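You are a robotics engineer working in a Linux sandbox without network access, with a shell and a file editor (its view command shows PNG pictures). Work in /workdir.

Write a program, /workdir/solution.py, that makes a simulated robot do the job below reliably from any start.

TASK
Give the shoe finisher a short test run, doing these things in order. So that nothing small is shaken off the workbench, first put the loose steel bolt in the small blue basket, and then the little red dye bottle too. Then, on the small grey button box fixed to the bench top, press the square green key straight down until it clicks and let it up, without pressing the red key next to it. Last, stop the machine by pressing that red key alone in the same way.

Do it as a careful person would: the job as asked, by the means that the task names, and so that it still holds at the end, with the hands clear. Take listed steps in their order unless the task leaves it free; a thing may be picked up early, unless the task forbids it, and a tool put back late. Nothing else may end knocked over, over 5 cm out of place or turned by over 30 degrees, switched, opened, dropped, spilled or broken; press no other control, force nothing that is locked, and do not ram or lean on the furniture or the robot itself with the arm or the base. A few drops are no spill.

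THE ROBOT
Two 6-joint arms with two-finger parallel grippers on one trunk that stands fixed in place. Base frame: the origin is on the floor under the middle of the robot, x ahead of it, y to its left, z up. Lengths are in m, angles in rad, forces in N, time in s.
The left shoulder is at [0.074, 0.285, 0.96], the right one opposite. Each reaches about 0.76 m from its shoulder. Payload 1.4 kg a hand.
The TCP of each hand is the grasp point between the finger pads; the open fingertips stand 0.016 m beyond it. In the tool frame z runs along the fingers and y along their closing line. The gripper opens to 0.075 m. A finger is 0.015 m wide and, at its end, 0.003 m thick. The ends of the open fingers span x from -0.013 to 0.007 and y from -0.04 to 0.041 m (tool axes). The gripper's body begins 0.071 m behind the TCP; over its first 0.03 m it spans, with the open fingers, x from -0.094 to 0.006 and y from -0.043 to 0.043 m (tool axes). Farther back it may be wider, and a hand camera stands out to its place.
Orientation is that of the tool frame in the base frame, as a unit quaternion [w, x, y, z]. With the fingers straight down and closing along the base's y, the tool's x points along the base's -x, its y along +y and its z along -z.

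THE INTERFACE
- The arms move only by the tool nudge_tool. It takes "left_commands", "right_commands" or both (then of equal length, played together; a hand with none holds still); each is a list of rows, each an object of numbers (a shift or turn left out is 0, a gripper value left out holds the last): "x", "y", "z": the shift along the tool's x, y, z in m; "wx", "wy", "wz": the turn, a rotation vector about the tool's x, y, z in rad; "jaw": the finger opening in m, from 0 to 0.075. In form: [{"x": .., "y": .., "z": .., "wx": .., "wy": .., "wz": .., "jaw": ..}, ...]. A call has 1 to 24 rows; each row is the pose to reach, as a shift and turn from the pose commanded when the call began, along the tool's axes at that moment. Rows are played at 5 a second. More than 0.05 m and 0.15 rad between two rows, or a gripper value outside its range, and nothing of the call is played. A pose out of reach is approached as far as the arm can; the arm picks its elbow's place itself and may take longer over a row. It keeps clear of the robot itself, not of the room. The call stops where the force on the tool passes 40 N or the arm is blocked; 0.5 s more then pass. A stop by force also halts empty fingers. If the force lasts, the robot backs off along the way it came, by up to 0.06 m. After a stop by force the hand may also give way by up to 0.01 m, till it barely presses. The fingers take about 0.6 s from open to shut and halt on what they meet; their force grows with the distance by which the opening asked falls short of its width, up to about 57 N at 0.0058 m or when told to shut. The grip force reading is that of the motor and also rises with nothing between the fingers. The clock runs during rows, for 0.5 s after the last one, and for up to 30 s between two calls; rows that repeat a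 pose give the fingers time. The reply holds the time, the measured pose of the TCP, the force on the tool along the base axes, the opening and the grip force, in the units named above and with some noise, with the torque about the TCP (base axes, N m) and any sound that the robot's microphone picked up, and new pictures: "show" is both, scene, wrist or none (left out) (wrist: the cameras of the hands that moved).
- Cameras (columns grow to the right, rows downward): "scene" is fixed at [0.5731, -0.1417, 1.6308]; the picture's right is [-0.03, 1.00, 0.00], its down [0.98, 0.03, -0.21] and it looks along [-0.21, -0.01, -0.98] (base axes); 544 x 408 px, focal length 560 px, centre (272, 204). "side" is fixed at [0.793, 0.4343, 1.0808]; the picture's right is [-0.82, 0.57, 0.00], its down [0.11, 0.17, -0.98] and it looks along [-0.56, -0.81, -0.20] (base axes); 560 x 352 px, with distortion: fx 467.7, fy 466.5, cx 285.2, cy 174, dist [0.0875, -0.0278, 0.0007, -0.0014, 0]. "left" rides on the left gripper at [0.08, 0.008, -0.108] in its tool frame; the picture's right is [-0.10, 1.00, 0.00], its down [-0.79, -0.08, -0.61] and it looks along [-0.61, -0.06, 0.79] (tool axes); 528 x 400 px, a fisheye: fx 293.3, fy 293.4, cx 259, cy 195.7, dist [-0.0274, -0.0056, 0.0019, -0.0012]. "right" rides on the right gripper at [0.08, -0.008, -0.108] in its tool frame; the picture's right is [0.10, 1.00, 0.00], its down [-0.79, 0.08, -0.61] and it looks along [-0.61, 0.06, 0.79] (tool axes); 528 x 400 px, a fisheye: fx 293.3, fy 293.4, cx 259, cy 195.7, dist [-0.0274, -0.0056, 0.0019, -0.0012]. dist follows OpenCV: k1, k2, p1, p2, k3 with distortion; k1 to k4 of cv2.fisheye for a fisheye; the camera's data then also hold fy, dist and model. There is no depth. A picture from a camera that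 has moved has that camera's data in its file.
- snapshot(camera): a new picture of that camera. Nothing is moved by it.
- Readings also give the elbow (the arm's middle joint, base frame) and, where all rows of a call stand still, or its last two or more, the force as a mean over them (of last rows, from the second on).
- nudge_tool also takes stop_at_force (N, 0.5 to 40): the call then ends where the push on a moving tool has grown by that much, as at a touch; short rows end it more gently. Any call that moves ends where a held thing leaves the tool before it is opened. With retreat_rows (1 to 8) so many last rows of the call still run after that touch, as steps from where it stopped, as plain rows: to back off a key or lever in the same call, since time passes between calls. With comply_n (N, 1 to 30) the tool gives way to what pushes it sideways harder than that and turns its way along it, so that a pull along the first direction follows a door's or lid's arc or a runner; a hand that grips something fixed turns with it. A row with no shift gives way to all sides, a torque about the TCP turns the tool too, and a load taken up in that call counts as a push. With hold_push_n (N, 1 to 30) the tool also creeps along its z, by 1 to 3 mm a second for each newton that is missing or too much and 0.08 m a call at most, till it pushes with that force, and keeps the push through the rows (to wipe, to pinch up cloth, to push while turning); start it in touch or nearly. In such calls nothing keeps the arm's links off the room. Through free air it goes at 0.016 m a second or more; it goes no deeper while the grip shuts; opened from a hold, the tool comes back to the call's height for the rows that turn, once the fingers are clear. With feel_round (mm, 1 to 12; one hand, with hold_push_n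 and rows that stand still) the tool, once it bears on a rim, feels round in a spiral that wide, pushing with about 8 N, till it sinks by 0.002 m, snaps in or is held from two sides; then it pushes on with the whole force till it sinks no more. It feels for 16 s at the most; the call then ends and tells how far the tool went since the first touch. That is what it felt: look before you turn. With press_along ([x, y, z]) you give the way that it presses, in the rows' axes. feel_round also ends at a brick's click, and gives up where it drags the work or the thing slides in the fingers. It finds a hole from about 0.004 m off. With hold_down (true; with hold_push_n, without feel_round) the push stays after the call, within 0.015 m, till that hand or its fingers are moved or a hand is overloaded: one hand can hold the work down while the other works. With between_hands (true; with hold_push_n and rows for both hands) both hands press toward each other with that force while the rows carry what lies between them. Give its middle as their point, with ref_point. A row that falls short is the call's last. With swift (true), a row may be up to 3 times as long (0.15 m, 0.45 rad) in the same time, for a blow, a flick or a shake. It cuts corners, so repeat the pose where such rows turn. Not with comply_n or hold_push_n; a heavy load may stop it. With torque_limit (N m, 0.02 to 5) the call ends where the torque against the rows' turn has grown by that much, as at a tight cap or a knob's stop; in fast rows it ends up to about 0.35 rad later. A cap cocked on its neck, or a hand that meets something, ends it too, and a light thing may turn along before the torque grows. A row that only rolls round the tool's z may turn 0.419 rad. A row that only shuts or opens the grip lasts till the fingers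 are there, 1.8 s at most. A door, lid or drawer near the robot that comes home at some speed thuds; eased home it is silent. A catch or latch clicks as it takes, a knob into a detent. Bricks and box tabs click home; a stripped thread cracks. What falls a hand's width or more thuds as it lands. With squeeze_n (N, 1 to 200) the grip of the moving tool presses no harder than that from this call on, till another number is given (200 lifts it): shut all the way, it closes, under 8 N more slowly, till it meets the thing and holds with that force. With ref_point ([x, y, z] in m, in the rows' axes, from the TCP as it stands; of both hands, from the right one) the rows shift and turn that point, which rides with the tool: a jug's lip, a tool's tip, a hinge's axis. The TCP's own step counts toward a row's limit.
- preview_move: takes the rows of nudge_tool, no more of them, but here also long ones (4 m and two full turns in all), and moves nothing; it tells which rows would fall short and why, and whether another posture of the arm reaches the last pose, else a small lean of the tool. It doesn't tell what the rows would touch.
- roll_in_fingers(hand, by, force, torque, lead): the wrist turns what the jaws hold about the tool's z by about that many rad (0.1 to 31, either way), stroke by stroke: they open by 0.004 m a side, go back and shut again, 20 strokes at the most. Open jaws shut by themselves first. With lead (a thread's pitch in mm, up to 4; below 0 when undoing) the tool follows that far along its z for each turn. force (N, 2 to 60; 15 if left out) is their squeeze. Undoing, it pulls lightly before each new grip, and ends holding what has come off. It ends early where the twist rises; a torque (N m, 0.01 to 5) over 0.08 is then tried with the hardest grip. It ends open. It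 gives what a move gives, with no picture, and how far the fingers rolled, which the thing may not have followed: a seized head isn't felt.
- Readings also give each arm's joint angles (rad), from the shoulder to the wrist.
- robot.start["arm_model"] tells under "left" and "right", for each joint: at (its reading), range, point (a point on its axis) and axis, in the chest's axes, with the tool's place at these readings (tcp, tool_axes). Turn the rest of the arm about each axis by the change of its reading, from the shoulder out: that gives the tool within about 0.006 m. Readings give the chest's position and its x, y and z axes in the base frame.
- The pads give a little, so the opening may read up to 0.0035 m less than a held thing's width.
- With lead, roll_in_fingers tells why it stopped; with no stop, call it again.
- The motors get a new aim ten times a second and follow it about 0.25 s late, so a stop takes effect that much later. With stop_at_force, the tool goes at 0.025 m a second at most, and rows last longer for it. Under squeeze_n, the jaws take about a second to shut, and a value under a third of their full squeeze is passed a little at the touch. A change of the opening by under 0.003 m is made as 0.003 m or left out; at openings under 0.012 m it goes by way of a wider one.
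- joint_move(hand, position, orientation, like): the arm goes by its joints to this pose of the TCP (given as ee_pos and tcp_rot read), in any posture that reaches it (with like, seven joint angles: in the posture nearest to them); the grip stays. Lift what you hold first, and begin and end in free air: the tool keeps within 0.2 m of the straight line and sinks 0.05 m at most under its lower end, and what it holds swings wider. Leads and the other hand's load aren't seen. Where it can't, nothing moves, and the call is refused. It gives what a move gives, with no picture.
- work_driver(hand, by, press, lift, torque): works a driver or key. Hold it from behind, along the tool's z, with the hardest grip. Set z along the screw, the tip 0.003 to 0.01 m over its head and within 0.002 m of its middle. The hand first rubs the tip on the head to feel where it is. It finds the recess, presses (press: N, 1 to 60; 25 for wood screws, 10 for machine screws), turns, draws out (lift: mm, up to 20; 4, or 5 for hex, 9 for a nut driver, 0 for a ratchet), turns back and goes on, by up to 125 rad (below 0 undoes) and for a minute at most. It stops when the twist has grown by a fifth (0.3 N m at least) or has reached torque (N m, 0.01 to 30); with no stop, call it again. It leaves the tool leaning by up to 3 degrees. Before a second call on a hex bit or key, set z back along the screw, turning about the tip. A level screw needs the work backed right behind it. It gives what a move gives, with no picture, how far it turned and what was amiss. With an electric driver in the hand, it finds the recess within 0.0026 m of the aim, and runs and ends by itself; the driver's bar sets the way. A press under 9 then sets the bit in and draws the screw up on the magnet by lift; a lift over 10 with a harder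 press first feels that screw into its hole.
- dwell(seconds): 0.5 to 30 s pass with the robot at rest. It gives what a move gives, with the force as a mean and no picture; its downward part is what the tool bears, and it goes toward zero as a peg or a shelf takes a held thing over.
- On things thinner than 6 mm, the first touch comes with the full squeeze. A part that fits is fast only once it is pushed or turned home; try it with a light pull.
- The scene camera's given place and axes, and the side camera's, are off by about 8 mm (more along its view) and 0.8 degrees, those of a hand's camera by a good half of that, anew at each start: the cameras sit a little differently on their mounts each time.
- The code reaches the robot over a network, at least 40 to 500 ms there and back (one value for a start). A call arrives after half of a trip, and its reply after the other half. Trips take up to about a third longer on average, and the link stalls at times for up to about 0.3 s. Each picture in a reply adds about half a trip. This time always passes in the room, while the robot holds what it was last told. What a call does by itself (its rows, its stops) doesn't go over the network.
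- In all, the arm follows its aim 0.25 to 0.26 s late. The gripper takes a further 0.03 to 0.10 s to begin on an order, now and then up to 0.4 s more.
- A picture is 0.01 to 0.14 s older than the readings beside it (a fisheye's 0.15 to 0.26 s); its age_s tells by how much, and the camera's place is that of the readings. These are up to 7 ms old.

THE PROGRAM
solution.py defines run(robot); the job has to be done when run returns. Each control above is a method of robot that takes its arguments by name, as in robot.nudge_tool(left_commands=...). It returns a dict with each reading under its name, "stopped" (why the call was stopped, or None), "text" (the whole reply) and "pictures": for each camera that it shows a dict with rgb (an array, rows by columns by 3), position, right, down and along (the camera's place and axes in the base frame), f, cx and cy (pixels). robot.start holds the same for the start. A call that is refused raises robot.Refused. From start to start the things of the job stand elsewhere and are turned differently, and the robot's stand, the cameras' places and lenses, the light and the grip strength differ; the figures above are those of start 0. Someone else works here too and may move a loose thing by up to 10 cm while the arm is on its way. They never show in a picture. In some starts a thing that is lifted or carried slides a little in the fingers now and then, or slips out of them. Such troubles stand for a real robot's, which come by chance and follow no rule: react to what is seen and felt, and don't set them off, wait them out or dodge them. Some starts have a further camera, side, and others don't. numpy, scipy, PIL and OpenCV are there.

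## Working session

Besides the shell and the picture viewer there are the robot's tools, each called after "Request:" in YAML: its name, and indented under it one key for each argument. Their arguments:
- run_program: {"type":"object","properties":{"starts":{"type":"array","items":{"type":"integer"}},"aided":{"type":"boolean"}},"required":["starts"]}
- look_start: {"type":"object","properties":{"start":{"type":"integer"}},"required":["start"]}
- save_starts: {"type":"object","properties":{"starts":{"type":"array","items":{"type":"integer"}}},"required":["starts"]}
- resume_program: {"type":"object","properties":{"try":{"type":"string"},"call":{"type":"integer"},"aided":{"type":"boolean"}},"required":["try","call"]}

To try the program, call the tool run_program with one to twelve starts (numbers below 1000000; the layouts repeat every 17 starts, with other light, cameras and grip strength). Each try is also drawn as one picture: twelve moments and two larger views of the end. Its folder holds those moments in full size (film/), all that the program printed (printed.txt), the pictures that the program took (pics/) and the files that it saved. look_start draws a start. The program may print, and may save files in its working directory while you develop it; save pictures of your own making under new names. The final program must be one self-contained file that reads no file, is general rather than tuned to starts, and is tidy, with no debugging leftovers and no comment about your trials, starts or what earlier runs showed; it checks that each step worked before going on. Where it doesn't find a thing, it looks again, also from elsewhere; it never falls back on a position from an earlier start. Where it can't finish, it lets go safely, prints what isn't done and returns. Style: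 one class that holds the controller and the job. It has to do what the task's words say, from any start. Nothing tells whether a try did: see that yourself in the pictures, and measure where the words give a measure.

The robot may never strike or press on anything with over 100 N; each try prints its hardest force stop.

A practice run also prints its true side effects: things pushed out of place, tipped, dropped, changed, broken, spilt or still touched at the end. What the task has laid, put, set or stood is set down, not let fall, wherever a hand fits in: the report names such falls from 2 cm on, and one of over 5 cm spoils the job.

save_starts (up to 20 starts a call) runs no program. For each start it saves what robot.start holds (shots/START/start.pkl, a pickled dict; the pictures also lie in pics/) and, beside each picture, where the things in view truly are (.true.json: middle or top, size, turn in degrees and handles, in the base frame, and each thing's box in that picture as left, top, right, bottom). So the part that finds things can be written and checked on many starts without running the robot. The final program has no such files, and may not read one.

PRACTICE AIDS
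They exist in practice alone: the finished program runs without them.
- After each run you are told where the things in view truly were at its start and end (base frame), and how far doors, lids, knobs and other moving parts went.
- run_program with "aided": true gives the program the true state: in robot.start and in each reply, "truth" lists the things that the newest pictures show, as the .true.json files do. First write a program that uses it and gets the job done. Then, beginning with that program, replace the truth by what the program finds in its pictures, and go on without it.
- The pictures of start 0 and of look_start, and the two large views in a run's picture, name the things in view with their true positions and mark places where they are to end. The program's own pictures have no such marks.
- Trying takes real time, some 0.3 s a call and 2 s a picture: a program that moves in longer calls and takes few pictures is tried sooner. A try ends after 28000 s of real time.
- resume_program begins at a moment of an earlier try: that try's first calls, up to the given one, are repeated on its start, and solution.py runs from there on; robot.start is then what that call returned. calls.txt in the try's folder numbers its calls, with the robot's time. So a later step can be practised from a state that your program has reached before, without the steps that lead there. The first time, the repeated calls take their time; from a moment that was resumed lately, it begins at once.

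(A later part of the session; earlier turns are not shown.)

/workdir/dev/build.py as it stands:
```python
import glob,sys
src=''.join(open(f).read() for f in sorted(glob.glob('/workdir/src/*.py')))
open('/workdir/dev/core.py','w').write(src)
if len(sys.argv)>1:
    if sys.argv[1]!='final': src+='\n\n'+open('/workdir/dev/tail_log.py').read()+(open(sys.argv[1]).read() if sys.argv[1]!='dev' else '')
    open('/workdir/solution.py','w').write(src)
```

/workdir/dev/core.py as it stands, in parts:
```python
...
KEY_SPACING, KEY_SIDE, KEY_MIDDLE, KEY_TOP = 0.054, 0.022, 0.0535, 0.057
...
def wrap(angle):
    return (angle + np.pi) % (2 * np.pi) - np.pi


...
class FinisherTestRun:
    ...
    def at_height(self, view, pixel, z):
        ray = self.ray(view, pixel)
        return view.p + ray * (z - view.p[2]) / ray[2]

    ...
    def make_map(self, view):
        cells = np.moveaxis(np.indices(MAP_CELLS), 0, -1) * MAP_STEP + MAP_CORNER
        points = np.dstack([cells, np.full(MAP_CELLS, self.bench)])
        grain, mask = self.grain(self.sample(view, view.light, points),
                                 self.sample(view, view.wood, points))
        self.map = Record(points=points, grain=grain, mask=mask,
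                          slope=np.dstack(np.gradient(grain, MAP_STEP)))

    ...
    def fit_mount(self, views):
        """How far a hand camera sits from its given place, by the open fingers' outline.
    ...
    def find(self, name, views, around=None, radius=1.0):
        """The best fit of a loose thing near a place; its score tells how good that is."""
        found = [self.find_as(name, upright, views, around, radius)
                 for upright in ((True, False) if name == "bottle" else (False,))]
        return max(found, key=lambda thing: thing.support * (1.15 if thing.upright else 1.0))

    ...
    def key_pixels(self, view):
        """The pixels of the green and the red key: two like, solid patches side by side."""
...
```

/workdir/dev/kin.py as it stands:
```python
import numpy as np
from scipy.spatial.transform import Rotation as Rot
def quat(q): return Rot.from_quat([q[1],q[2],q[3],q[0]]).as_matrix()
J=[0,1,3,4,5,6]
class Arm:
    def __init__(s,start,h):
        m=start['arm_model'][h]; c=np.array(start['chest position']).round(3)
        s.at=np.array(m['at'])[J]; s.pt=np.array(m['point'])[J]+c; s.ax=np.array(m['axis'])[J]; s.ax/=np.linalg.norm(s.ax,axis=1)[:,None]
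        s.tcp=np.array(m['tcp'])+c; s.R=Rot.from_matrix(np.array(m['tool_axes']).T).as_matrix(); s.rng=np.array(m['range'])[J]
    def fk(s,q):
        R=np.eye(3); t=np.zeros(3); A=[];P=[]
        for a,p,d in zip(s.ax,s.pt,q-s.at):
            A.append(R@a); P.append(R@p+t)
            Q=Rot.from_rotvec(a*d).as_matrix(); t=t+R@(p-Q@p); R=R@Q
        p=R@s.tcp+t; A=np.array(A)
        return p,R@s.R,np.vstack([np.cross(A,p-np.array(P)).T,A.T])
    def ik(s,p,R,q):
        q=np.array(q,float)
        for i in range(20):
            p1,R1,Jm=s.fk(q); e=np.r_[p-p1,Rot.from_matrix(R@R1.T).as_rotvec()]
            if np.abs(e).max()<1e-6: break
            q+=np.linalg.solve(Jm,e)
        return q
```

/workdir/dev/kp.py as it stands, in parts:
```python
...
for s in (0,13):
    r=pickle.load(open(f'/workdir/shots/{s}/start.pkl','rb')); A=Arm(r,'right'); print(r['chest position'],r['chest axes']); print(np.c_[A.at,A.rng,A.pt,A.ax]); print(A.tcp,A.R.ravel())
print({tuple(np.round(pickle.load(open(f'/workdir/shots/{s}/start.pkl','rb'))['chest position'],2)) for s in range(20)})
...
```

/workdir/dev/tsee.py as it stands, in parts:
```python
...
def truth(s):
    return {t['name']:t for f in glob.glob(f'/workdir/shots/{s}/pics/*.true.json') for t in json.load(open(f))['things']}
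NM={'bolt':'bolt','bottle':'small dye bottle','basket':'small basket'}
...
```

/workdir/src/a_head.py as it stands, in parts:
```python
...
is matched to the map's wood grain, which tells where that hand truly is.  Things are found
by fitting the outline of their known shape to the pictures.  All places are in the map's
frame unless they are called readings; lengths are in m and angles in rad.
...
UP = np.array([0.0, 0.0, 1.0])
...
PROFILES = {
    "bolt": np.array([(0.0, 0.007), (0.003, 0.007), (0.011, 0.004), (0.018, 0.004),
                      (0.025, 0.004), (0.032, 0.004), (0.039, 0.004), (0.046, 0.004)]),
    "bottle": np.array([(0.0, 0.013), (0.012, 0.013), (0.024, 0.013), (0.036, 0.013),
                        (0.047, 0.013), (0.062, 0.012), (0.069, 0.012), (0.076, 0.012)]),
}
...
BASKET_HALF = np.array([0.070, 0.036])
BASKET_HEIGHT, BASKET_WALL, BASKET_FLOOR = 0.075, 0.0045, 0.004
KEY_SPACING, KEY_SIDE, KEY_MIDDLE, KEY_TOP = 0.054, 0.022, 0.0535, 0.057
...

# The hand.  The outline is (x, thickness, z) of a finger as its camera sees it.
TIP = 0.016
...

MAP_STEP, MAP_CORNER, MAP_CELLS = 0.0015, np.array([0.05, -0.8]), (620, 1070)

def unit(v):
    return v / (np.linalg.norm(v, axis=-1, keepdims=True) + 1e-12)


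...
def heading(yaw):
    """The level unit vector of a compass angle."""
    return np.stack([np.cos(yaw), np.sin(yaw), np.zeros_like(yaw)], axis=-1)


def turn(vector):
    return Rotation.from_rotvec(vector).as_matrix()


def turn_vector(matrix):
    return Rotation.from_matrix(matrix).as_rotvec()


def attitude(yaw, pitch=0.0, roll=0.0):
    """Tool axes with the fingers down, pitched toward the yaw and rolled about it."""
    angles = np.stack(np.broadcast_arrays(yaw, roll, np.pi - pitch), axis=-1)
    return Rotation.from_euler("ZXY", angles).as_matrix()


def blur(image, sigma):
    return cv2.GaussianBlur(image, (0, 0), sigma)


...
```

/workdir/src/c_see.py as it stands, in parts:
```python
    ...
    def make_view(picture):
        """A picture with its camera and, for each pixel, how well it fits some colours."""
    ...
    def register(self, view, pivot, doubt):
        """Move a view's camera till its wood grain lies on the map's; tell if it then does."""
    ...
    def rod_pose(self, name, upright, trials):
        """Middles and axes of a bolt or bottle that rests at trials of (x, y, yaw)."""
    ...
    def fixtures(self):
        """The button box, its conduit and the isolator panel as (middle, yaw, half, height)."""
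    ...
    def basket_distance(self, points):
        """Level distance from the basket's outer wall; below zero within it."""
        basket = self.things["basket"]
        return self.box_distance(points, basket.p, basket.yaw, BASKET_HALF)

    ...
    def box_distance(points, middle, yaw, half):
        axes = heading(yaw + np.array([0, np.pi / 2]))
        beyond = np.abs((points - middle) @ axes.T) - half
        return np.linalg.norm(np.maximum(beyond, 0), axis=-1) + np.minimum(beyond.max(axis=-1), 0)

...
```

```bash
cd /workdir && python - <<'EOF'
s=open('src/a_head.py').read()
a=s.index("# The hand."); b=s.index("MAP_STEP,")
s=s[:a]+'''# How they are handled: least fit to count as seen, thickness, squeeze (N), openings.
SEEN = {"basket": 0.25, "bolt": 0.6, "bottle": 0.5}
THICKNESS = {"bolt": 0.008, "bottle": 0.026}
SQUEEZE = {"bolt": 35, "bottle": 18}
JAW_TO_PICK = {"bolt": 0.030, "bottle": 0.054}
JAW_TO_RELEASE = {"bolt": 0.014, "bottle": 0.033}
BOTTLE_GRIP_HEIGHT = 0.040
TRAVEL_HEIGHT = 0.165
KEY_FORCES = (3, 6, 9, 13, 17, 22, 28, 34)

# The hand.  The outline is (x, thickness, z) of a finger as its camera sees it.
TIP, JAW_WIDE = 0.016, 0.075
FINGER_OUTLINE = np.array([(7.5, 20.4, -46.8), (7.5, 6.3, -12.6), (7.5, 3.1, 7.2),
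                           (6.9, 3.2, 9.2), (9.7, 0.0, 9.2), (-10.1, 0.0, 8.2),
                           (-34.7, 0.0, -28.8)]) / 1000
HAND_BODY = np.array(
    [(x, y, -0.060) for x in np.linspace(0.01, -0.094, 7) for y in np.linspace(-0.047, 0.047, 5)]
    + [(x, y, z) for x, z in ((0.045, -0.10), (0.075, -0.092), (0.11, -0.092), (0.11, -0.125))
       for y in (-0.026, 0.0, 0.026)])

# The arm: its six moving joints, their dead play and their stiffness (N m per rad).
ARM_BASE, SHOULDER_OUT = np.array([0.06, 0.3, 0.0]), 0.02
LINKS, WRIST = np.array([0.264, 0.252, 0.074]), np.array([-0.0438, 0.0, -0.166])
JOINT_LIMITS = np.array([(-2.5, -1.53, 0.0, -1.29, -1.5, -2.05), (2.5, 2.05, 2.8, 1.77, 1.5, 2.05)])
JOINT_PLAY = np.array([0.0025, 0.012, 0.0065, 0.0035, 0.0025, 0.003])
JOINT_STIFFNESS = np.array([80.0, 80.0, 80.0, 40.0, 10.0, 10.0])

'''+s[b:]
s=s.replace('''def blur(image''','''def shortfall(value, wanted):
    """A cost that is 0 at the wanted value or more, 1 at zero and higher below."""
    return np.square(np.maximum(1 - value / wanted, 0.0))


def blur(image''',1)
open('src/a_head.py','w').write(s)
EOF
cat > src/b_init.py <<'EOF'
class FinisherTestRun:
    """The controller of the two arms and their cameras, and the job itself.

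    A setback that is worth another try raises InterruptedError; the end of all tries
    raises RuntimeError."""

    def __init__(self, robot):
        self.robot = robot
        self.random = np.random.default_rng(0)
        self.bench = self.map = self.keys = None
        self.things, self.rejected = {}, []
        self.arms = [self.make_arm(name, side) for name, side in (("left", 1), ("right", -1))]

EOF
cat > src/d_arm.py <<'EOF'

    # ------------------------------------------------------------------ the arms

    def make_arm(self, name, side):
        """An arm's state.  Its true pose is its reading, moved by shift and turned by twist."""
        start = self.robot.start
        arm = Record(name=name, side=side, base=start["chest position"] + ARM_BASE * [1, side, 1],
                     shift=np.zeros(3), twist=np.eye(3), unseen=np.inf, held=None, parked=False,
                     offset=np.zeros(6), play=np.zeros(6))
        self.read(arm, start)
        arm.command = arm.q
        view = self.make_view(start["pictures"][name])
        arm.camera_p, arm.camera_R = (view.p - arm.p) @ arm.R, arm.R.T @ view.R
        return arm

    def read(self, arm, reply):
        arm.p = np.array(reply[f"{arm.name}_ee_pos"], float)
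        arm.R = Rotation.from_quat(np.roll(reply[f"{arm.name}_tcp_rot"], -1)).as_matrix()
        arm.q = self.joints(arm, arm.p, arm.R)[0]
        arm.gap = reply[f"{arm.name}_finger_gap"]

    @staticmethod
    def pose(arm):
        return arm.p + arm.shift, arm.R @ arm.twist

    @staticmethod
    def tool_pose(arm, q):
        """The readings of the tool's pose at these joint angles."""
        leans = np.cumsum(q[..., 1:4], axis=-1)
        wrist = (arm.base + (SHOULDER_OUT + np.sin(leans) @ LINKS)[..., None] * heading(q[..., 0])
                 + (np.cos(leans) @ LINKS)[..., None] * UP)
        angles = np.concatenate([leans[..., 2:], q[..., 4:]], axis=-1)
        R = turn(q[..., :1] * UP) @ Rotation.from_euler("YXZ", angles).as_matrix()
        return wrist - R @ WRIST, R

    @staticmethod
    def joints(arm, p, R):
        """The joint angles for these readings, and how far they are from the arm's limits."""
        wrist = p + R @ WRIST - arm.base
        azimuth = np.arctan2(wrist[..., 1], wrist[..., 0])
        lean, side, spin = Rotation.from_matrix(
            turn(-azimuth[..., None] * UP) @ R).as_euler("YXZ").T
        lean = lean % (2 * np.pi)
        upper, fore, last = LINKS
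        out = np.hypot(wrist[..., 0], wrist[..., 1]) - SHOULDER_OUT - last * np.sin(lean)
        up = wrist[..., 2] - last * np.cos(lean)
        span = np.hypot(out, up)
        elbow = np.arccos(np.clip((span ** 2 - upper ** 2 - fore ** 2) / (2 * upper * fore), -1, 1))
        shoulder = np.arctan2(out, up) - np.arctan2(fore * np.sin(elbow), upper + fore * np.cos(elbow))
        q = np.stack([azimuth, shoulder, elbow, lean - shoulder - elbow, side, spin], axis=-1)
        room = np.minimum(q - JOINT_LIMITS[0], JOINT_LIMITS[1] - q).min(axis=-1)
        return q, np.minimum(room, 8 * (upper + fore - span))

    def move(self, arm, p, R, pace=0.03, jaw=None, push=None):
        """Bring the TCP to a pose along a straight line, by pace a row.

        The joints are led by their play and by the offset that they last showed in free air.
        With push, the hand is expected to touch, and is made to press down with that force."""
        p, R = p - arm.shift, R @ arm.twist.T
        share = np.linspace(0, 1, 120)[:, None]
        goal = self.joints(arm, p, R)[0]
        turning = self.tool_pose(arm, arm.q + share * (goal - arm.q))[1]
        path = self.joints(arm, arm.p + share * (p - arm.p), turning)[0]
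        plays = [arm.play]
        for step in np.diff(path, axis=0):
            plays.append(np.clip(plays[-1] + 6 * step, -JOINT_PLAY, JOINT_PLAY))
        commands = path + arm.offset + plays
        commands += (1 - share) * (arm.command - commands[0])
        if push:
            levers = (self.tool_pose(arm, goal + 1e-3 * np.eye(6))[0] - p)[:, 2] / 1e-3
            commands -= share * push * levers / JOINT_STIFFNESS
        commands[1:] = np.clip(commands[1:], *JOINT_LIMITS)
        places, axes = self.tool_pose(arm, commands)
        shifts = np.linalg.norm(np.diff(places, axis=0), axis=1)
        turns = np.linalg.norm(turn_vector(axes[1:] @ np.swapaxes(axes[:-1], 1, 2)), axis=1)
        rows = np.append(0, np.cumsum(np.maximum(shifts, turns / 3.5) / pace + 1e-9))
        times = np.linspace(0, rows[-1], int(rows[-1]) + 2)[1:]
        commands = np.transpose([np.interp(times, rows, joint) for joint in commands.T])
        arm.play, arm.parked = plays[-1], False
        arm.unseen += np.linalg.norm(p - arm.p) + 0.15 * np.linalg.norm(goal - arm.q)
        reply = self.send(arm, np.vstack([commands, commands[-1]]), jaw)
        if push is None:
            arm.offset += np.clip(arm.command - arm.q - arm.play - arm.offset, -0.04, 0.04)
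        return reply

    def send(self, arm, commands, jaw, **options):
        """Play joint commands as rows of the tool; a stop or a lost thing is a setback."""
        for first in range(0, len(commands), 24):
            batch = commands[first:first + 24]
            p, R = self.tool_pose(arm, arm.command)
            places, axes = self.tool_pose(arm, batch)
            rows = [dict(zip(("x", "y", "z", "wx", "wy", "wz"), row), **(
                {} if jaw is None else {"jaw": jaw}))
                for row in np.hstack([(places - p) @ R, turn_vector(R.T @ axes)]).tolist()]
            reply = self.robot.nudge_tool(**{f"{arm.name}_commands": rows}, **options)
            self.read(arm, reply)
            arm.command = arm.q + arm.offset + arm.play if reply["stopped"] else batch[-1]
            if arm.held and arm.gap < THICKNESS[arm.held.name] - 0.0045:
                self.things[arm.held.name], arm.held = None, None
                raise InterruptedError("the thing has left the fingers")
            if reply["stopped"]:
                raise InterruptedError(reply["stopped"])
        return reply

    def set_jaw(self, arm, jaw, **options):
        self.send(arm, np.tile(arm.command, (3, 1)), jaw, **options)

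    def touch_down(self, arm, p, R):
        """Lower the hand to where it should touch, and on till it sinks no more."""
        self.move(arm, p, R, pace=0.01, push=0)
        for depth in (0.005, 0.010, 0.015, 0.020):
            height = arm.p[2]
            self.move(arm, p - depth * UP, R, pace=0.005, push=0)
            if height - arm.p[2] < 0.0025:
                return
        raise InterruptedError("nothing is met where it should be")

    def rise(self, arm):
        """Go straight up till clear of the loose things, then back to travelling height."""
        p, R = self.pose(arm)
        hanging = 0.06 if arm.held and arm.held.name == "bottle" else TIP
        above, hover = self.route(p, R, max(self.bench + BASKET_HEIGHT + hanging - p[2], 0.0))
        if above[2] > p[2] + 0.005:
            self.move(arm, above, R, pace=0.015)
        if hover[2] > above[2] + 0.005:
            self.move(arm, hover, R)

    def travel(self, arm, p, R, jaw=None):
        """Go to a high pose, with the other arm out of the way."""
        for other in self.arms:
            if other is not arm:
                self.park(other)
        self.move(arm, p, R, pace=0.025 if arm.held else 0.038, jaw=jaw)

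    def park(self, arm):
        if not arm.parked:
            if self.bench:
                self.rise(arm)
            self.move(arm, arm.base + [0.19, arm.side * 0.12, 0.04], attitude(0.0, 0.15), pace=0.038)
            arm.parked = True

    def snapshot(self, camera):
        return self.make_view(self.robot.snapshot(camera=camera)["pictures"][camera])

    def look(self, arm, view=None):
        """A view from the hand, which also brings the hand's shift and twist up to date."""
        view = view or self.snapshot(arm.name)
        p, R = self.pose(arm)
        for doubt in ((0.004, 0.012), (0.010, 0.03), (0.016, 0.06))[int(arm.unseen > 0.2):]:
            view.p, view.R = p + R @ arm.camera_p, R @ arm.camera_R
            if self.register(view, p, np.repeat(doubt, 3)):
                R = view.R @ arm.camera_R.T
                arm.shift, arm.twist, arm.unseen = view.p - R @ arm.camera_p - arm.p, arm.R.T @ R, 0
                break
        else:
            view.p, view.R = p + R @ arm.camera_p, R @ arm.camera_R
        return view

    def face(self, arm, target):
        """Turn the hand's camera on a place of the bench, from high up."""
        offset = (target - arm.base)[:2]
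        distance, yaw = np.linalg.norm(offset), np.arctan2(offset[1], offset[0])
        out = np.clip(distance - 0.10, 0.24, 0.44)
        p = np.append(arm.base[:2] + out * unit(offset), self.bench + 0.21)
        self.rise(arm)
        self.travel(arm, p, attitude(yaw, np.interp(out, (0.24, 0.44), (0.05, 0.4))),
                    jaw=None if arm.held else JAW_WIDE)
EOF
cat > src/e_plan.py <<'EOF'

    # ------------------------------------------------------------------ planning

    @staticmethod
    def finger_points(gap):
        """Points on the edges of the fingers, in the tool's frame."""
        height = np.arange(0, 0.076, 0.005)
        back = -np.interp(height, (0, 0.039, 0.055, 0.075), (0.013, 0.042, 0.058, 0.089))
        thick = np.interp(height, (0, 0.056, 0.075), (0.003, 0.020, 0.024))
        return np.vstack([
            np.column_stack([x, side * (gap / 2 + part * thick), TIP - height])
            for x, part in ((np.full_like(back, 0.007), 1.0), (back, 0.4)) for side in (-1, 1)])

    def obstacles(self, but):
        """What stands on the bench, as boxes of (middle, yaw, half sizes, height)."""
        boxes = self.fixtures()
        for name, thing in self.things.items():
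            if thing and name not in but:
                if name == "basket":
                    half, height = BASKET_HALF, BASKET_HEIGHT
                else:
                    length, radius = PROFILES[name][-1, 0], PROFILES[name][0, 1]
                    half = np.array([radius if thing.upright else length / 2, radius])
                    height = length if thing.upright else 2 * radius
                boxes.append((thing.p, thing.yaw, half, height))
        return boxes

    def clearance(self, points, boxes):
        return np.min([np.maximum(self.box_distance(points, middle, yaw, half),
                                  points[..., 2] - self.bench - height)
                       for middle, yaw, half, height in boxes], axis=(0, -1))

    def room_in_basket(self, points):
        """How far points are within the basket's walls or above its rim."""
        return np.maximum(-self.basket_distance(points) - BASKET_WALL,
                          points[..., 2] - self.bench - BASKET_HEIGHT).min(axis=-1)

    def route(self, p, R, rise):
        """The way out from a pose: a place straight above it, then one at travelling height."""
        above, back = p + rise * UP, UP - R[..., 2]
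        climb = np.maximum(self.bench + TRAVEL_HEIGHT - above[..., 2:], 0.0)
        return above, above + back / back[..., 2:] * climb

    def reach_cost(self, arm, places, R):
        room = np.min([self.joints(arm, p - arm.shift, R @ arm.twist.T)[1] for p in places], axis=0)
        return 3 * shortfall(room, 0.25) + 10 * (room < 0.03)

    def upright_cost(self, arm, p, R, rise, hand, boxes):
        """The cost of poses of a hand in the open: for reach, for tight room and for tilt."""
        places = (p, *self.route(p, R, rise))
        hand = hand @ np.swapaxes(R, 1, 2)
        clear = np.min([self.clearance(hand + place[:, None], boxes) for place in places], axis=0)
        return (self.reach_cost(arm, places, R) + 2 * shortfall(clear, 0.02) + 10 * (clear < 0.001)
                + 4 * (1 + R[:, 2, 2]))

    @staticmethod
    def cheapest(plans, what):
        plan = min(plans, key=lambda plan: plan.cost)
        if plan.cost > 12:
            raise RuntimeError(f"no hand can get at {what}")
        return plan

    def plan_pick(self, arm, thing):
        """The best grip on a thing that also lets this arm bring it to the basket."""
        if thing.upright:
            yaws, rolls = np.arange(0, 2 * np.pi, np.pi / 12), [0.0]
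        else:
            yaws, rolls = thing.yaw + np.array([0, np.pi]), np.linspace(-0.5, 0.5, 11)
        yaw, pitch, roll = np.transpose(list(product(yaws, np.linspace(-0.5, 0.9, 21), rolls)))
        R = attitude(yaw, pitch, roll)
        fingers = self.finger_points(JAW_TO_PICK[thing.name])
        lowest = (R[:, 2] @ fingers.T).min(axis=1)
        p = thing.p - R @ [-0.001, 0.0, TIP - 0.005]
        p[:, 2] = self.bench + (BOTTLE_GRIP_HEIGHT if thing.upright else 0.0) - lowest
        rise = 0.045 if thing.upright else 0.014 + 2 * PROFILES[thing.name][0, 1] * 0.7
        cost = 2 * np.square(roll / 0.4) + self.upright_cost(
            arm, p, R, rise, np.vstack([fingers, HAND_BODY]), self.obstacles([thing.name]))
        basket = self.things["basket"].p
        toward = np.arctan2(*(basket - arm.base)[1::-1])
        entry = np.tile(basket + 0.14 * UP - 0.015 * heading(toward), (len(p), 1))
        leeway = 0.0 if thing.upright else 0.6
        cost += 0.7 * self.reach_cost(arm, [entry], attitude(toward, np.minimum(pitch + leeway, 0.9)))
        best = np.argmin(cost)
        return Record(arm=arm, p=p[best], R=R[best], rise=rise, cost=cost[best])

    def plan_place(self, arm):
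        """The best pose to let go of the held thing, low down in the basket."""
        held, basket = arm.held, self.things["basket"]
        profile = PROFILES[held.name]
        length, radius = profile[-1, 0], profile[0, 1]
        ends = np.outer([-1, 1], held.axis * length / 2)
        fingers = self.finger_points(JAW_TO_RELEASE[held.name])
        rest = np.array([np.arctan2(-held.up[0], -held.up[2]), np.arcsin(held.up[1])])
        leeway = 0.05 if held.upright else 0.45
        others = self.obstacles([held.name, "basket"])
        boxes = self.obstacles([held.name])

        def poses(trials):
            along, across, fall = trials[:, :1], trials[:, 1:2], np.abs(trials[:, 2:3])
            R = attitude(trials[:, 3], *(rest + leeway * trials[:, 4:]).T)
            fall = 0 * fall if held.upright else fall
            height = np.abs(R[:, 2] @ ends[0])[:, None] + (0.0 if held.upright else radius)
            middle = (basket.p + along * heading(basket.yaw) + across * heading(basket.yaw + np.pi / 2)
                      + (BASKET_FLOOR + fall + height) * UP)
            return middle - R @ held.p, R, middle, fall

        def cost(trials):
            p, R, middle, fall = poses(trials)
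            turned = np.swapaxes(R, 1, 2)
            thing = middle[:, None] + ends @ turned
            level = thing * [1, 1, 0] + self.bench * UP
            hand = p[:, None] + fingers @ turned
            tight = np.minimum(self.room_in_basket(hand), self.clearance(hand, others))
            body = self.clearance(p[:, None] + HAND_BODY @ turned, boxes)
            room = np.minimum(self.room_in_basket(level), self.clearance(level, others)) - radius
            places = (p, *self.route(p, R, BASKET_HEIGHT + 0.008 - fall))
            return (self.reach_cost(arm, places, R) + 3 * shortfall(tight, 0.007)
                    + 3 * shortfall(body, 0.008) + 3 * shortfall(room, 0.012)
                    + np.square(fall[:, 0] / 0.011) + np.square(trials[:, 4:]).sum(axis=1)
                    + 2 * (1 + R[:, 2, 2])
                    + (held.name == "bolt") * 1.5 * shortfall(np.abs(trials[:, 0]), 0.036))

        bounds = np.array([0.045, 0.012, 0.025, np.pi, 1.2, 1.2])
        trials = self.random.uniform(-bounds, bounds, (5000, 6))
        rough, found = cost(trials), []
        for _ in range(4):
            seed = trials[np.argmin(rough)]
            found.append(self.climb(lambda t, _: -cost(t), seed, bounds / [5, 3, 5, 12, 4, 4], range(8)))
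            rough[(trials[:, 0] * seed[0] > 0) & (np.cos(trials[:, 3] - seed[3]) > 0.7)] = np.inf
        best = np.array([min(found, key=lambda trial: cost(trial[None])[0])])
        (p,), (R,), _, ((fall,),) = poses(best)
        return Record(arm=arm, p=p, R=R, rise=BASKET_HEIGHT + 0.008 - fall, cost=cost(best)[0],
                      fall=fall, trial=best[0])

    def plan_press(self, arm, colour):
        """The best pose of the shut fingers on the middle of a key."""
        yaw, pitch, roll = np.transpose(list(product(
            np.arange(-2.4, 2.5, 0.2), np.linspace(0, 0.9, 14), np.linspace(-0.6, 0.6, 7))))
        R = attitude(yaw, pitch, roll)
        fingers = self.finger_points(0.0)
        contact = np.column_stack([np.interp(pitch, (0, 0.2), (-0.002, 0.005)), 0 * yaw, TIP + 0 * yaw])
        p = self.keys[colour] - np.einsum("nij,nj->ni", R, contact)
        p[:, 2] = self.bench + KEY_TOP - (R[:, 2] @ fingers.T).min(axis=1)
        cost = np.square(roll / 0.4) + self.upright_cost(
            arm, p, R, 0.014, np.vstack([fingers, HAND_BODY]), self.obstacles([])[1:])
        best = np.argmin(cost)
        return Record(arm=arm, p=p[best], R=R[best], rise=0.014, cost=cost[best])
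EOF
cat > dev/tplan.py <<'EOF'
import sys; sys.path.insert(0,'/workdir/dev')
from tsee import *
def ang(R): return np.degrees(Rotation.from_matrix(R@turn([0,np.pi,0])).as_euler('ZXY'))[[0,2,1]]*[1,-1,1]
def setup(s):
    r=pickle.load(open(f'/workdir/shots/{s}/start.pkl','rb')); T=truth(s); J=FinisherTestRun(Record(start=r)); J.bench=.74
    J.keys={c:np.array(T[c+' bench button']['centre']) for c in ('green','red')}
    for n in NM:
        t=T[NM[n]]; yaw=np.radians(t['yaw']+90); th=Record(name=n,upright=n=='bottle',yaw=yaw,p=np.array(t['centre']))
        if n=='basket': th.p[2]=.74
        else: (th.p,),(th.axis,)=J.rod_pose(n,th.upright,np.array([[*th.p[:2],yaw]]))
        J.things[n]=th
    return J
def go(J):
    o=''
    for n in ('bolt','bottle'):
        th=J.things[n]; P=[J.plan_pick(a,th) for a in J.arms]; pl=min(P,key=lambda p:p.cost); a=pl.arm
        a.held=Record(name=n,upright=th.upright,p=(th.p-pl.p)@pl.R,axis=th.axis@pl.R,up=pl.R[2])
        q=J.plan_place(a); f=q.p+J.finger_points(JAW_TO_RELEASE[n])@q.R.T
        o+=f' |{n[:3]} {a.name[0]} {pl.cost:4.1f} {ang(pl.R)}> {q.cost:4.1f} {ang(q.R)} s{q.trial[0]*1e3:3.0f} f{q.fall*1e3:2.0f} c{J.room_in_basket(f)*1e3:.0f}'
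        th.p=q.p+q.R@a.held.p; ax=q.R@a.held.axis; th.yaw=np.arctan2(ax[1],ax[0]); a.held=None
    for c in ('red',):
        pl=min([J.plan_press(a,c) for a in J.arms],key=lambda p:p.cost); o+=f' |{c} {pl.arm.name[0]} {pl.cost:4.1f} {ang(pl.R)}'
    return o
if __name__=='__main__':
  for s in map(int,sys.argv[1:]) if len(sys.argv)>1 else range(17):
    J=setup(s); t0=time.time(); o=go(J); print(f'{s:2d}',o,'%.0fs'%(time.time()-t0))
EOF
python dev/build.py && python dev/tplan.py
```

```text
 0  |bol r  0.3 [ 3. 19.  0.]>  1.1 [-27.   6.  -1.] s-24 f 5 c4 |bot r  0.2 [30. 19.  0.]>  0.1 [71. 19.  0.] s 26 f 0 c8 |red r  0.5 [11. 28.  0.] 3s
 1  |bol r  0.1 [43.  7.  0.]>  1.1 [76. -3. -4.] s-24 f 5 c4 |bot r  0.3 [45. 23.  0.]>  0.2 [-9. 23. -0.] s 26 f 0 c8 |red r  0.6 [23. 32.  0.] 3s
 2  |bol l  0.7 [36.  7.  0.]>  1.0 [-10.   2.  -1.] s-23 f 5 c4 |bot l  0.0 [45.  3.  0.]>  0.2 [73.  3. -1.] s 24 f 0 c6 |red r  0.3 [23. 24.  0.] 3s
 3  |bol r  2.2 [46. 11. 11.]>  0.9 [17. -1.  3.] s 25 f 5 c5 |bot l  0.2 [-30.  19.   0.]>  0.2 [-78.  20.   0.] s-23 f 0 c7 |red r  0.8 [34. 36.  0.] 3s
 4  |bol l  0.8 [-70.  23.   6.]>  1.9 [-42.  26.   4.] s-21 f 9 c4 |bot l  0.6 [30. 28.  0.]>  5.6 [-47.  31.   0.] s 25 f 0 c3 |red r  0.5 [11. 28.  0.] 3s
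 5  |bol r  0.9 [50. 11. -6.]>  1.1 [-17.   5.  -4.] s-25 f 5 c4 |bot r  0.5 [30. 28.  0.]>  0.2 [65. 27. -0.] s 25 f 0 c9 |red r  0.5 [11. 28.  0.] 3s
 6  |bol l  0.0 [-106.    3.    0.]>  2.6 [-29.  28.  -5.] s-27 f 6 c3 |bot l  0.7 [-75.  36.   0.]>  3.5 [-44.  36.   1.] s 19 f 0 c2 |red r  1.6 [-11.  48.  11.] 3s
 7  |bol l  0.0 [29.  3.  0.]>  1.8 [-38.  21.  -1.] s-25 f 5 c3 |bot l  0.5 [-45.  28.   0.]>  2.9 [-68.  29.   1.] s 20 f 0 c3 |red r  0.6 [23. 32.  0.] 3s
 8  |bol l  0.1 [-130.  -13.    0.]>  1.4 [-61.   8.   5.] s 25 f 5 c5 |bot l  0.1 [-15.  11.   0.]>  2.7 [39. 13. -2.] s-19 f 0 c7 |red r  0.8 [23. 36.  0.] 3s
 9  |bol l  0.8 [-94.  28.   6.]>  1.0 [-16.  18.   0.] s-26 f 5 c4 |bot l  0.3 [-75.  19.   0.]>  5.1 [-45.  22.   1.] s 19 f 0 c2 |red r  0.6 [23. 32.  0.] 3s
10  |bol l  0.0 [-113.   -1.    0.]>  1.3 [-152.    7.   10.] s-25 f 6 c4 |bot l  0.1 [30. 15.  0.]>  0.4 [-52.  16.  -0.] s 20 f 0 c7 |red r  0.3 [23. 24.  0.] 3s
11  |bol l  0.0 [-3. -1.  0.]>  1.3 [-17.   9.  -5.] s-25 f 6 c4 |bot l  0.1 [-45.  11.   0.]>  3.0 [-118.   12.    2.] s 19 f 0 c7 |red r  0.2 [11. 20.  0.] 3s
12  |bol l  0.1 [ 82. -13.   0.]>  1.1 [-116.   -1.   -0.] s 24 f 3 c4 |bot l  0.0 [60. -1.  0.]>  0.8 [61. -1.  0.] s-36 f 0 c3 |red r  0.3 [23. 24.  0.] 3s
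13  |bol l  0.0 [82. -1.  0.]>  1.2 [-57.   4.   1.] s 24 f 6 c4 |bot l  0.0 [-15.  -1.   0.]>  0.7 [-141.    0.    0.] s-23 f 0 c4 |red l  0.1 [46. 12.  0.] 3s
14  |bol l  0.0 [75. -1.  0.]>  2.3 [ 66.   1. -12.] s-25 f10 c4 |bot l  0.2 [-0. 19.  0.]>  0.4 [-34.  20.   0.] s 21 f 0 c6 |red r  1.3 [34. 48.  0.] 3s
15  |bol r  1.3 [ 72.  15. -11.]>  0.9 [ 99.   4. -10.] s-25 f 5 c5 |bot r  0.3 [30. 23.  0.]>  0.2 [ 1. 23.  0.] s 25 f 0 c9 |red r  0.5 [11. 28.  0.] 3s
16  |bol l  0.0 [-128.   -1.    0.]>  4.8 [ 59.  -5. -18.] s 27 f16 c3 |bot l  0.5 [30. 28.  0.]>  0.6 [-39.  28.  -0.] s-27 f 0 c7 |red r  0.4 [46. 24.  0.] 3s
```

```bash
cd /workdir && cat > src/f_job.py <<'EOF'

    # ------------------------------------------------------------------ keeping track

    def overview(self):
        for arm in self.arms:
            self.park(arm)
        return self.snapshot("scene")

    def survey(self):
        """Map the bench, find the keys, calibrate both hands and find the loose things."""
        for _ in range(3):
            scene = self.overview()
            pixels = self.key_pixels(scene)
            if pixels:
                break
        else:
            raise RuntimeError("the green and red keys are not to be seen")
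        green, red = (self.at_height(scene, pixel, scene.p[2] - 1.0) for pixel in pixels)
        level = scene.p[2] - KEY_SPACING / np.linalg.norm(green - red)
        self.keys = {colour: self.at_height(scene, pixel, level)
                     for colour, pixel in zip(("green", "red"), pixels)}
        self.bench = level - KEY_MIDDLE
        self.make_map(scene)
        views = [scene]
        for arm in self.arms:
            self.face(arm, self.keys["green"] * [0.75, 0.5, 1])
            view = self.snapshot(arm.name)
            view.p, view.R = arm.camera_p, arm.camera_R
            arm.camera_p = arm.camera_p + self.fit_mount([view])
            views.append(self.look(arm, view))
        for name in ("basket", "bolt", "bottle"):
            self.note(self.find(name, views))

    def note(self, thing):
        """Keep a find if it is good enough, else count the thing as lost."""
        good = thing.score >= SEEN[thing.name]
        if thing.name == "basket" and good and self.things.get("basket"):
            old = self.things["basket"]
            thing.yaw = old.yaw + wrap(2 * (thing.yaw - old.yaw)) / 2
            for inner in self.things.values():
                if inner and inner is not old and self.basket_distance(inner.p) < 0:
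                    inner.p = thing.p + turn((thing.yaw - old.yaw) * UP) @ (inner.p - old.p)
                    inner.yaw += thing.yaw - old.yaw
        if good or thing.name != "basket":
            self.things[thing.name] = thing if good else None
        return good

    def search(self, name):
        """Look for a thing from above, and then with the hands from several places."""
        scene = self.overview()
        if self.note(self.find(name, [scene])):
            return
        places = [np.array([x, y, self.bench]) for y in (0.0, -0.22, 0.22, -0.45, 0.45)
                  for x in (0.4, 0.58)]
        if self.things.get("basket"):
            places.insert(0, self.things["basket"].p)
        for place in places:
            arm = min(self.arms, key=lambda arm: np.linalg.norm(place - arm.base) + bool(arm.held))
            self.face(arm, place)
            if self.note(self.find(name, [scene, self.look(arm)])):
                return
        raise RuntimeError(f"the {name} is nowhere to be seen")

    def approach(self, plan, name):
        """Bring the hand just above its planned pose, which follows the thing as it is seen."""
        arm = plan.arm
        self.travel(arm, self.route(plan.p, plan.R, plan.rise)[1], plan.R,
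                    jaw=None if arm.held else JAW_TO_PICK[name])
        for step in range(5):
            old, views = self.things[name], [self.look(arm)]
            new = self.find(name, views, old.p, 0.02)
            if new.score < SEEN[name]:
                self.rise(arm)
                views = [self.look(arm), self.snapshot("scene")]
                if not self.note(self.find(name, views, old.p, 0.15)):
                    self.search(name)
                raise InterruptedError(f"the {name} is not where it was")
            self.note(new)
            turned = 0.0 if new.upright else wrap(new.yaw - old.yaw)
            if name != "basket":
                turned = wrap(2 * turned) / 2
            if abs(turned) > 0.25 or new.upright != old.upright or np.linalg.norm(new.p - old.p) > 0.015:
                raise InterruptedError(f"the {name} has moved")
            plan.p = new.p + turn(turned * UP) @ (plan.p - old.p)
            plan.R = turn(turned * UP) @ plan.R
            if step and self.is_at(arm, plan.p + plan.rise * UP, plan.R):
                return
            self.move(arm, plan.p + plan.rise * UP, plan.R, pace=0.02)

    def is_at(self, arm, p, R):
        now_p, now_R = self.pose(arm)
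        error = (now_p - p) @ attitude(np.arctan2(-R[0, 1], R[1, 1]) * -1)
        return (np.linalg.norm(error / [0.004, 0.002, 0.008]) < 1
                and np.linalg.norm(turn_vector(now_R @ R.T)) < 0.04)

    # ------------------------------------------------------------------ the job

    def pick(self, thing):
        name = thing.name
        plan = self.cheapest([self.plan_pick(arm, thing) for arm in self.arms], f"the {name}")
        arm = plan.arm
        self.approach(plan, name)
        if thing.upright:
            self.move(arm, plan.p, plan.R, pace=0.012)
        else:
            self.touch_down(arm, plan.p, plan.R)
        self.look(arm)
        self.set_jaw(arm, 0.0, squeeze_n=SQUEEZE[name])
        if not -0.004 < arm.gap - THICKNESS[name] < 0.008:
            self.set_jaw(arm, JAW_TO_PICK[name])
            raise InterruptedError(f"the {name} is not between the fingers")
        thing, (p, R) = self.things[name], self.pose(arm)
        arm.held = Record(name=name, upright=thing.upright, home=plan, up=R[2],
                          p=(thing.p - p) @ R * [1, 0, 1], axis=unit(thing.axis @ R * [1, 0, 1]))
        self.things[name] = None
        self.rise(arm)

    def place(self, arm):
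        name = arm.held.name
        plan = self.plan_place(arm)
        self.approach(plan, "basket")
        if arm.held.upright:
            self.move(arm, plan.p + 0.02 * UP, plan.R, pace=0.012)
            self.look(arm)
            self.touch_down(arm, plan.p, plan.R)
        else:
            self.move(arm, plan.p + 0.025 * UP, plan.R, pace=0.012)
            self.look(arm)
            self.move(arm, plan.p, plan.R, pace=0.008, push=0)
        self.look(arm)
        arm.held = None
        self.set_jaw(arm, JAW_TO_RELEASE[name])
        self.move(arm, plan.p + 0.03 * UP, plan.R, pace=0.008)
        self.rise(arm)
        views = [self.look(arm)]
        self.note(self.find("basket", views, self.things["basket"].p, 0.02))
        self.note(self.find(name, views, self.things["basket"].p, 0.07))

    def put_in_basket(self, name):
        for _ in range(12):
            try:
                for needed in ("basket", name):
                    if not self.things.get(needed) and not any(
                            arm.held and arm.held.name == needed for arm in self.arms):
                        self.search(needed)
                if self.things[name]:
                    if self.basket_distance(self.things[name].p) < 0:
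                        return
                    self.pick(self.things[name])
                self.place(next(arm for arm in self.arms if arm.held))
            except InterruptedError as setback:
                print(f"Trying again: {setback}.")
                self.recover()
        raise RuntimeError(f"the {name} could not be put in the basket")

    def recover(self):
        for arm in self.arms:
            for _ in range(3):
                try:
                    self.rise(arm)
                    break
                except InterruptedError:
                    continue

    def press_key(self, colour):
        """Press a key straight down, harder step by step, till it clicks; let it up."""
        for _ in range(4):
            plan = self.cheapest([self.plan_press(arm, colour) for arm in self.arms], f"the {colour} key")
            arm, clicked = plan.arm, False
            try:
                above, hover = self.route(plan.p, plan.R, plan.rise)
                self.travel(arm, hover, plan.R, jaw=0.0)
                for step in range(5):
                    self.look(arm)
                    if step and self.is_at(arm, above, plan.R):
                        break
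                    self.move(arm, above, plan.R, pace=0.02)
                for force in (0,) + KEY_FORCES:
                    reply = self.move(arm, plan.p - 0.006 * UP, plan.R, pace=0.008, push=force)
                    clicked = "click" in str(reply.get("heard"))
                    self.look(arm)
                    if clicked:
                        break
                self.move(arm, plan.p, plan.R, pace=0.015, push=0)
                self.move(arm, above, plan.R, pace=0.01)
                self.rise(arm)
            except InterruptedError as setback:
                print(f"Trying again: {setback}.")
                self.recover()
            if clicked:
                return
        raise RuntimeError(f"the {colour} key did not click")

    def withdraw(self):
        """Set down whatever is still held where it was taken, and park both arms."""
        for arm in self.arms:
            try:
                if arm.held:
                    name, home = arm.held.name, arm.held.home
                    above, hover = self.route(home.p, home.R, home.rise)
                    self.travel(arm, hover, home.R)
                    self.move(arm, above, home.R)
                    self.touch_down(arm, home.p, home.R)
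                    arm.held = None
                    self.set_jaw(arm, JAW_TO_PICK[name])
                self.park(arm)
            except InterruptedError as setback:
                print(f"The {arm.name} arm is not parked: {setback}.")

    def run(self):
        steps = [("put the bolt in the basket", self.put_in_basket, "bolt"),
                 ("put the dye bottle in the basket", self.put_in_basket, "bottle"),
                 ("press the green key", self.press_key, "green"),
                 ("press the red key", self.press_key, "red")]
        try:
            self.survey()
            while steps:
                _, action, target = steps[0]
                action(target)
                steps.pop(0)
        except (RuntimeError, InterruptedError, self.robot.Refused) as failure:
            print(f"Stopped: {failure}. Not done: {', '.join(step[0] for step in steps)}.")
        self.withdraw()


def run(robot):
    FinisherTestRun(robot).run()
EOF
cat > dev/tail_log.py <<'EOF'
import pickle as _pk, time as _tm, traceback as _tb
_F=open('log.txt','w'); _V=[]; _S=Record(t=0,J=None,truth={},last=None)
np.set_printoptions(linewidth=220,suppress=True,precision=1)
def _p(*a): print(f'{_S.t:6.1f}',*a,file=_F,flush=True)
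def _ang(R): return np.degrees(Rotation.from_matrix(R@turn([0,np.pi,0])).as_euler('ZXY'))[[0,2,1]]*[1,-1,1]
class _Proxy:
    def __init__(s,r): s.r=r; s.start=r.start; s.Refused=r.Refused; s.n=0
    def __getattr__(s,k):
        f=getattr(s.r,k)
        def g(**kw):
            rep=f(**kw); s.n+=1; _S.t=rep.get('t',_S.t); _S.n=s.n
            if 't' in rep: _S.last=rep
            if rep.get('stopped') or rep.get('heard'): _p('   !!',s.n,k,rep.get('stopped'),rep.get('heard'))
            for t in rep.get('truth') or []: _S.truth[t['name']]=t
            return rep
        return g
def _wrap(name,after=None,before=None):
    f=getattr(FinisherTestRun,name)
    def g(self,*a,**k):
        if before: before(self,*a,**k)
        try: r=f(self,*a,**k)
        except (InterruptedError,RuntimeError) as e:
            if name in('pick','place','search','press_key','survey'): _p('EXC',name,e)
            raise
        if after: after(self,r,*a,**k)
        return r
    setattr(FinisherTestRun,name,g)
def _mv(J,r,arm,p,R,pace=0,jaw=None,push=None):
    P,Q=J.pose(arm); _p(f'  #{_S.n} move',arm.name[0],1e3*(p-(J.bench or 0)*UP),'err',1e3*(P-p),'%.1fd'%np.degrees(np.linalg.norm(turn_vector(Q@R.T))),'' if push is None else f'push {push} F {r[arm.name+"_wrist_force"]} dq {1e3*(arm.command-arm.q-arm.offset-arm.play)}',f'gap {arm.gap*1e3:.1f}')
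def _lk0(J,arm,*a): _S.sh=arm.shift.copy()
def _lk(J,v,arm,*a):
    P,Q=J.pose(arm); low=(P+J.finger_points(arm.gap)@Q.T)[:,2].min()-J.bench
    _p(f'  #{_S.n} look',arm.name[0],'cc %.2f'%getattr(v,'likeness',0),'FAIL' if arm.unseen else '','shift',1e3*arm.shift,'d',1e3*(arm.shift-_S.sh),'tw',np.degrees(turn_vector(arm.twist)),'tip %.1f'%(1e3*low))
    _V.append(dict(n=_S.n,cam=arm.name,p=v.p,R=v.R,tool=(P,Q),gap=arm.gap,held=arm.held and {k:x for k,x in vars(arm.held).items() if k!='home'},bench=J.bench,keys=J.keys,things={k:x and dict(vars(x)) for k,x in J.things.items()},truth=dict(_S.truth),ok=not arm.unseen,cam_p=arm.camera_p,cam_R=arm.camera_R))
def _fd(J,f,name,views,around=None,radius=1):
    _p('  find',name,len(views),'%.2f'%f.score,*((1e3*f.p[:2],'%.0f'%np.degrees(f.yaw),'up' if f.upright else '') if f.score else ()),radius)
_wrap('move',_mv); _wrap('look',_lk,_lk0); _wrap('find',_fd)
_wrap('set_jaw',lambda J,r,arm,jaw,**k:_p(f'  #{_S.n} jaw',jaw,'gap',arm.gap,_S.last[arm.name+'_grip_force']))
_wrap('fit_mount',lambda J,r,v:_p('mount',1e3*r,'bench %.3f'%J.bench))
_wrap('approach',None,lambda J,pl,n,*a:_p('APPROACH',n,pl.arm.name,'cost %.1f'%pl.cost,_ang(pl.R),getattr(pl,'trial',np.zeros(3))[:3]*1e3))
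for _n in('pick','place','search','press_key','survey','withdraw'): _wrap(_n,None,lambda J,*a,_n=_n:_p(_n.upper(),*[getattr(x,'name',x) for x in a]))
def run(robot):
    t0=_tm.process_time()
    try:
        J=_S.J=FinisherTestRun(_Proxy(robot)); J.run()
    except Exception:
        _p(_tb.format_exc()); raise
    finally:
        _pk.dump(_V,open('views.pkl','wb')); _p('cpu %.0f'%(_tm.process_time()-t0))
EOF
python - <<'EOF'
s=open('/workdir/src/f_job.py').read()
s=s.replace('''        error = (now_p - p) @ attitude(np.arctan2(-R[0, 1], R[1, 1]) * -1)
''','''        error = (now_p - p) @ attitude(np.arctan2(-R[0, 1], R[1, 1]))
''')
open('/workdir/src/f_job.py','w').write(s)
EOF
python dev/build.py dev && python -c "
import sys; sys.path.insert(0,'dev')
from core import *
R=attitude(.7,.3,.2); print(np.arctan2(-R[0,1],R[1,1]))"
```

```text
0.7
```

Request:
run_program:
  starts: [0]
  aided: true

```text
start 0: the program ran to its end; ended at 101 s after 67 calls; force stops 0; side effects: none; picture: runs/004_start0/film.png
truly, at the start (base frame, m): bolt middle [0.468, -0.122, 0.746], turned 93.0 degrees; small basket middle [0.415, -0.241, 0.777], turned -107.0 degrees; small dye bottle middle [0.52, -0.064, 0.776], turned 90.0 degrees; green bench button middle [0.609, -0.093, 0.793], slid to -0.0 (shut 0.0, open 0.005); red bench button middle [0.609, -0.147, 0.793], slid to -0.0 (shut 0.0, open 0.005); bottle cap middle [0.52, -0.064, 0.808], turned 90.0 degrees; red isolator switch middle [0.645, -0.249, 0.84], turned to 90.0 degrees (shut 0.0, open 90.0); top narrow drawer middle [0.451, -0.145, 0.601], slid to 0.0 (shut 0.0, open 0.27)
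truly, at the end (base frame, m): bolt middle [0.391, -0.231, 0.75], turned 84.0 degrees; small basket middle [0.416, -0.239, 0.777], turned -104.0 degrees; small dye bottle middle [0.52, -0.064, 0.776], turned 90.0 degrees; green bench button middle [0.609, -0.093, 0.793], slid to -0.0 (shut 0.0, open 0.005); red bench button middle [0.609, -0.147, 0.793], slid to -0.0 (shut 0.0, open 0.005); red isolator switch middle [0.645, -0.249, 0.84], turned to 90.0 degrees (shut 0.0, open 90.0); horsehair shoe brush middle [0.638, 0.528, 0.76], turned -180.0 degrees
truly, parts that move: green bench button slides from 0 (shut) to 5 (open) mm: -0 at the start, -0 to -0 on the way, -0 at the end; red bench button slides from 0 (shut) to 5 (open) mm: -0 at the start, -0 to -0 on the way, -0 at the end; red isolator switch turns from 0 (shut) to 90 (open) degrees: 90 at the start, 90 to 90 on the way, 90 at the end; top narrow drawer slides from 0 (shut) to 270 (open) mm: 0 at the start, 0 to 0 on the way, 0 at the end; sole heel turns from 0 (shut) to 50 (open) degrees: 0 at the start, 0 to 0 on the way, 0 at the end; second narrow drawer slides from 0 (shut) to 270 (open) mm: 0 at the start, 0 to 0 on the way, 0 at the end; sole waist turns from 0 (shut) to 50 (open) degrees: -0 at the start, -0 to -0 on the way, -0 at the end; sole ball turns from 0 (shut) to 50 (open) degrees: 0 at the start, 0 to 0 on the way, 0 at the end
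Trying again: the bolt is not where it was.
Trying again: the bolt is not where it was.
Trying again: the bolt is not where it was.
Stopped: no hand can get at the bolt. Not done: put the bolt in the basket, put the dye bottle in the basket, press the green key, press the red key.
```

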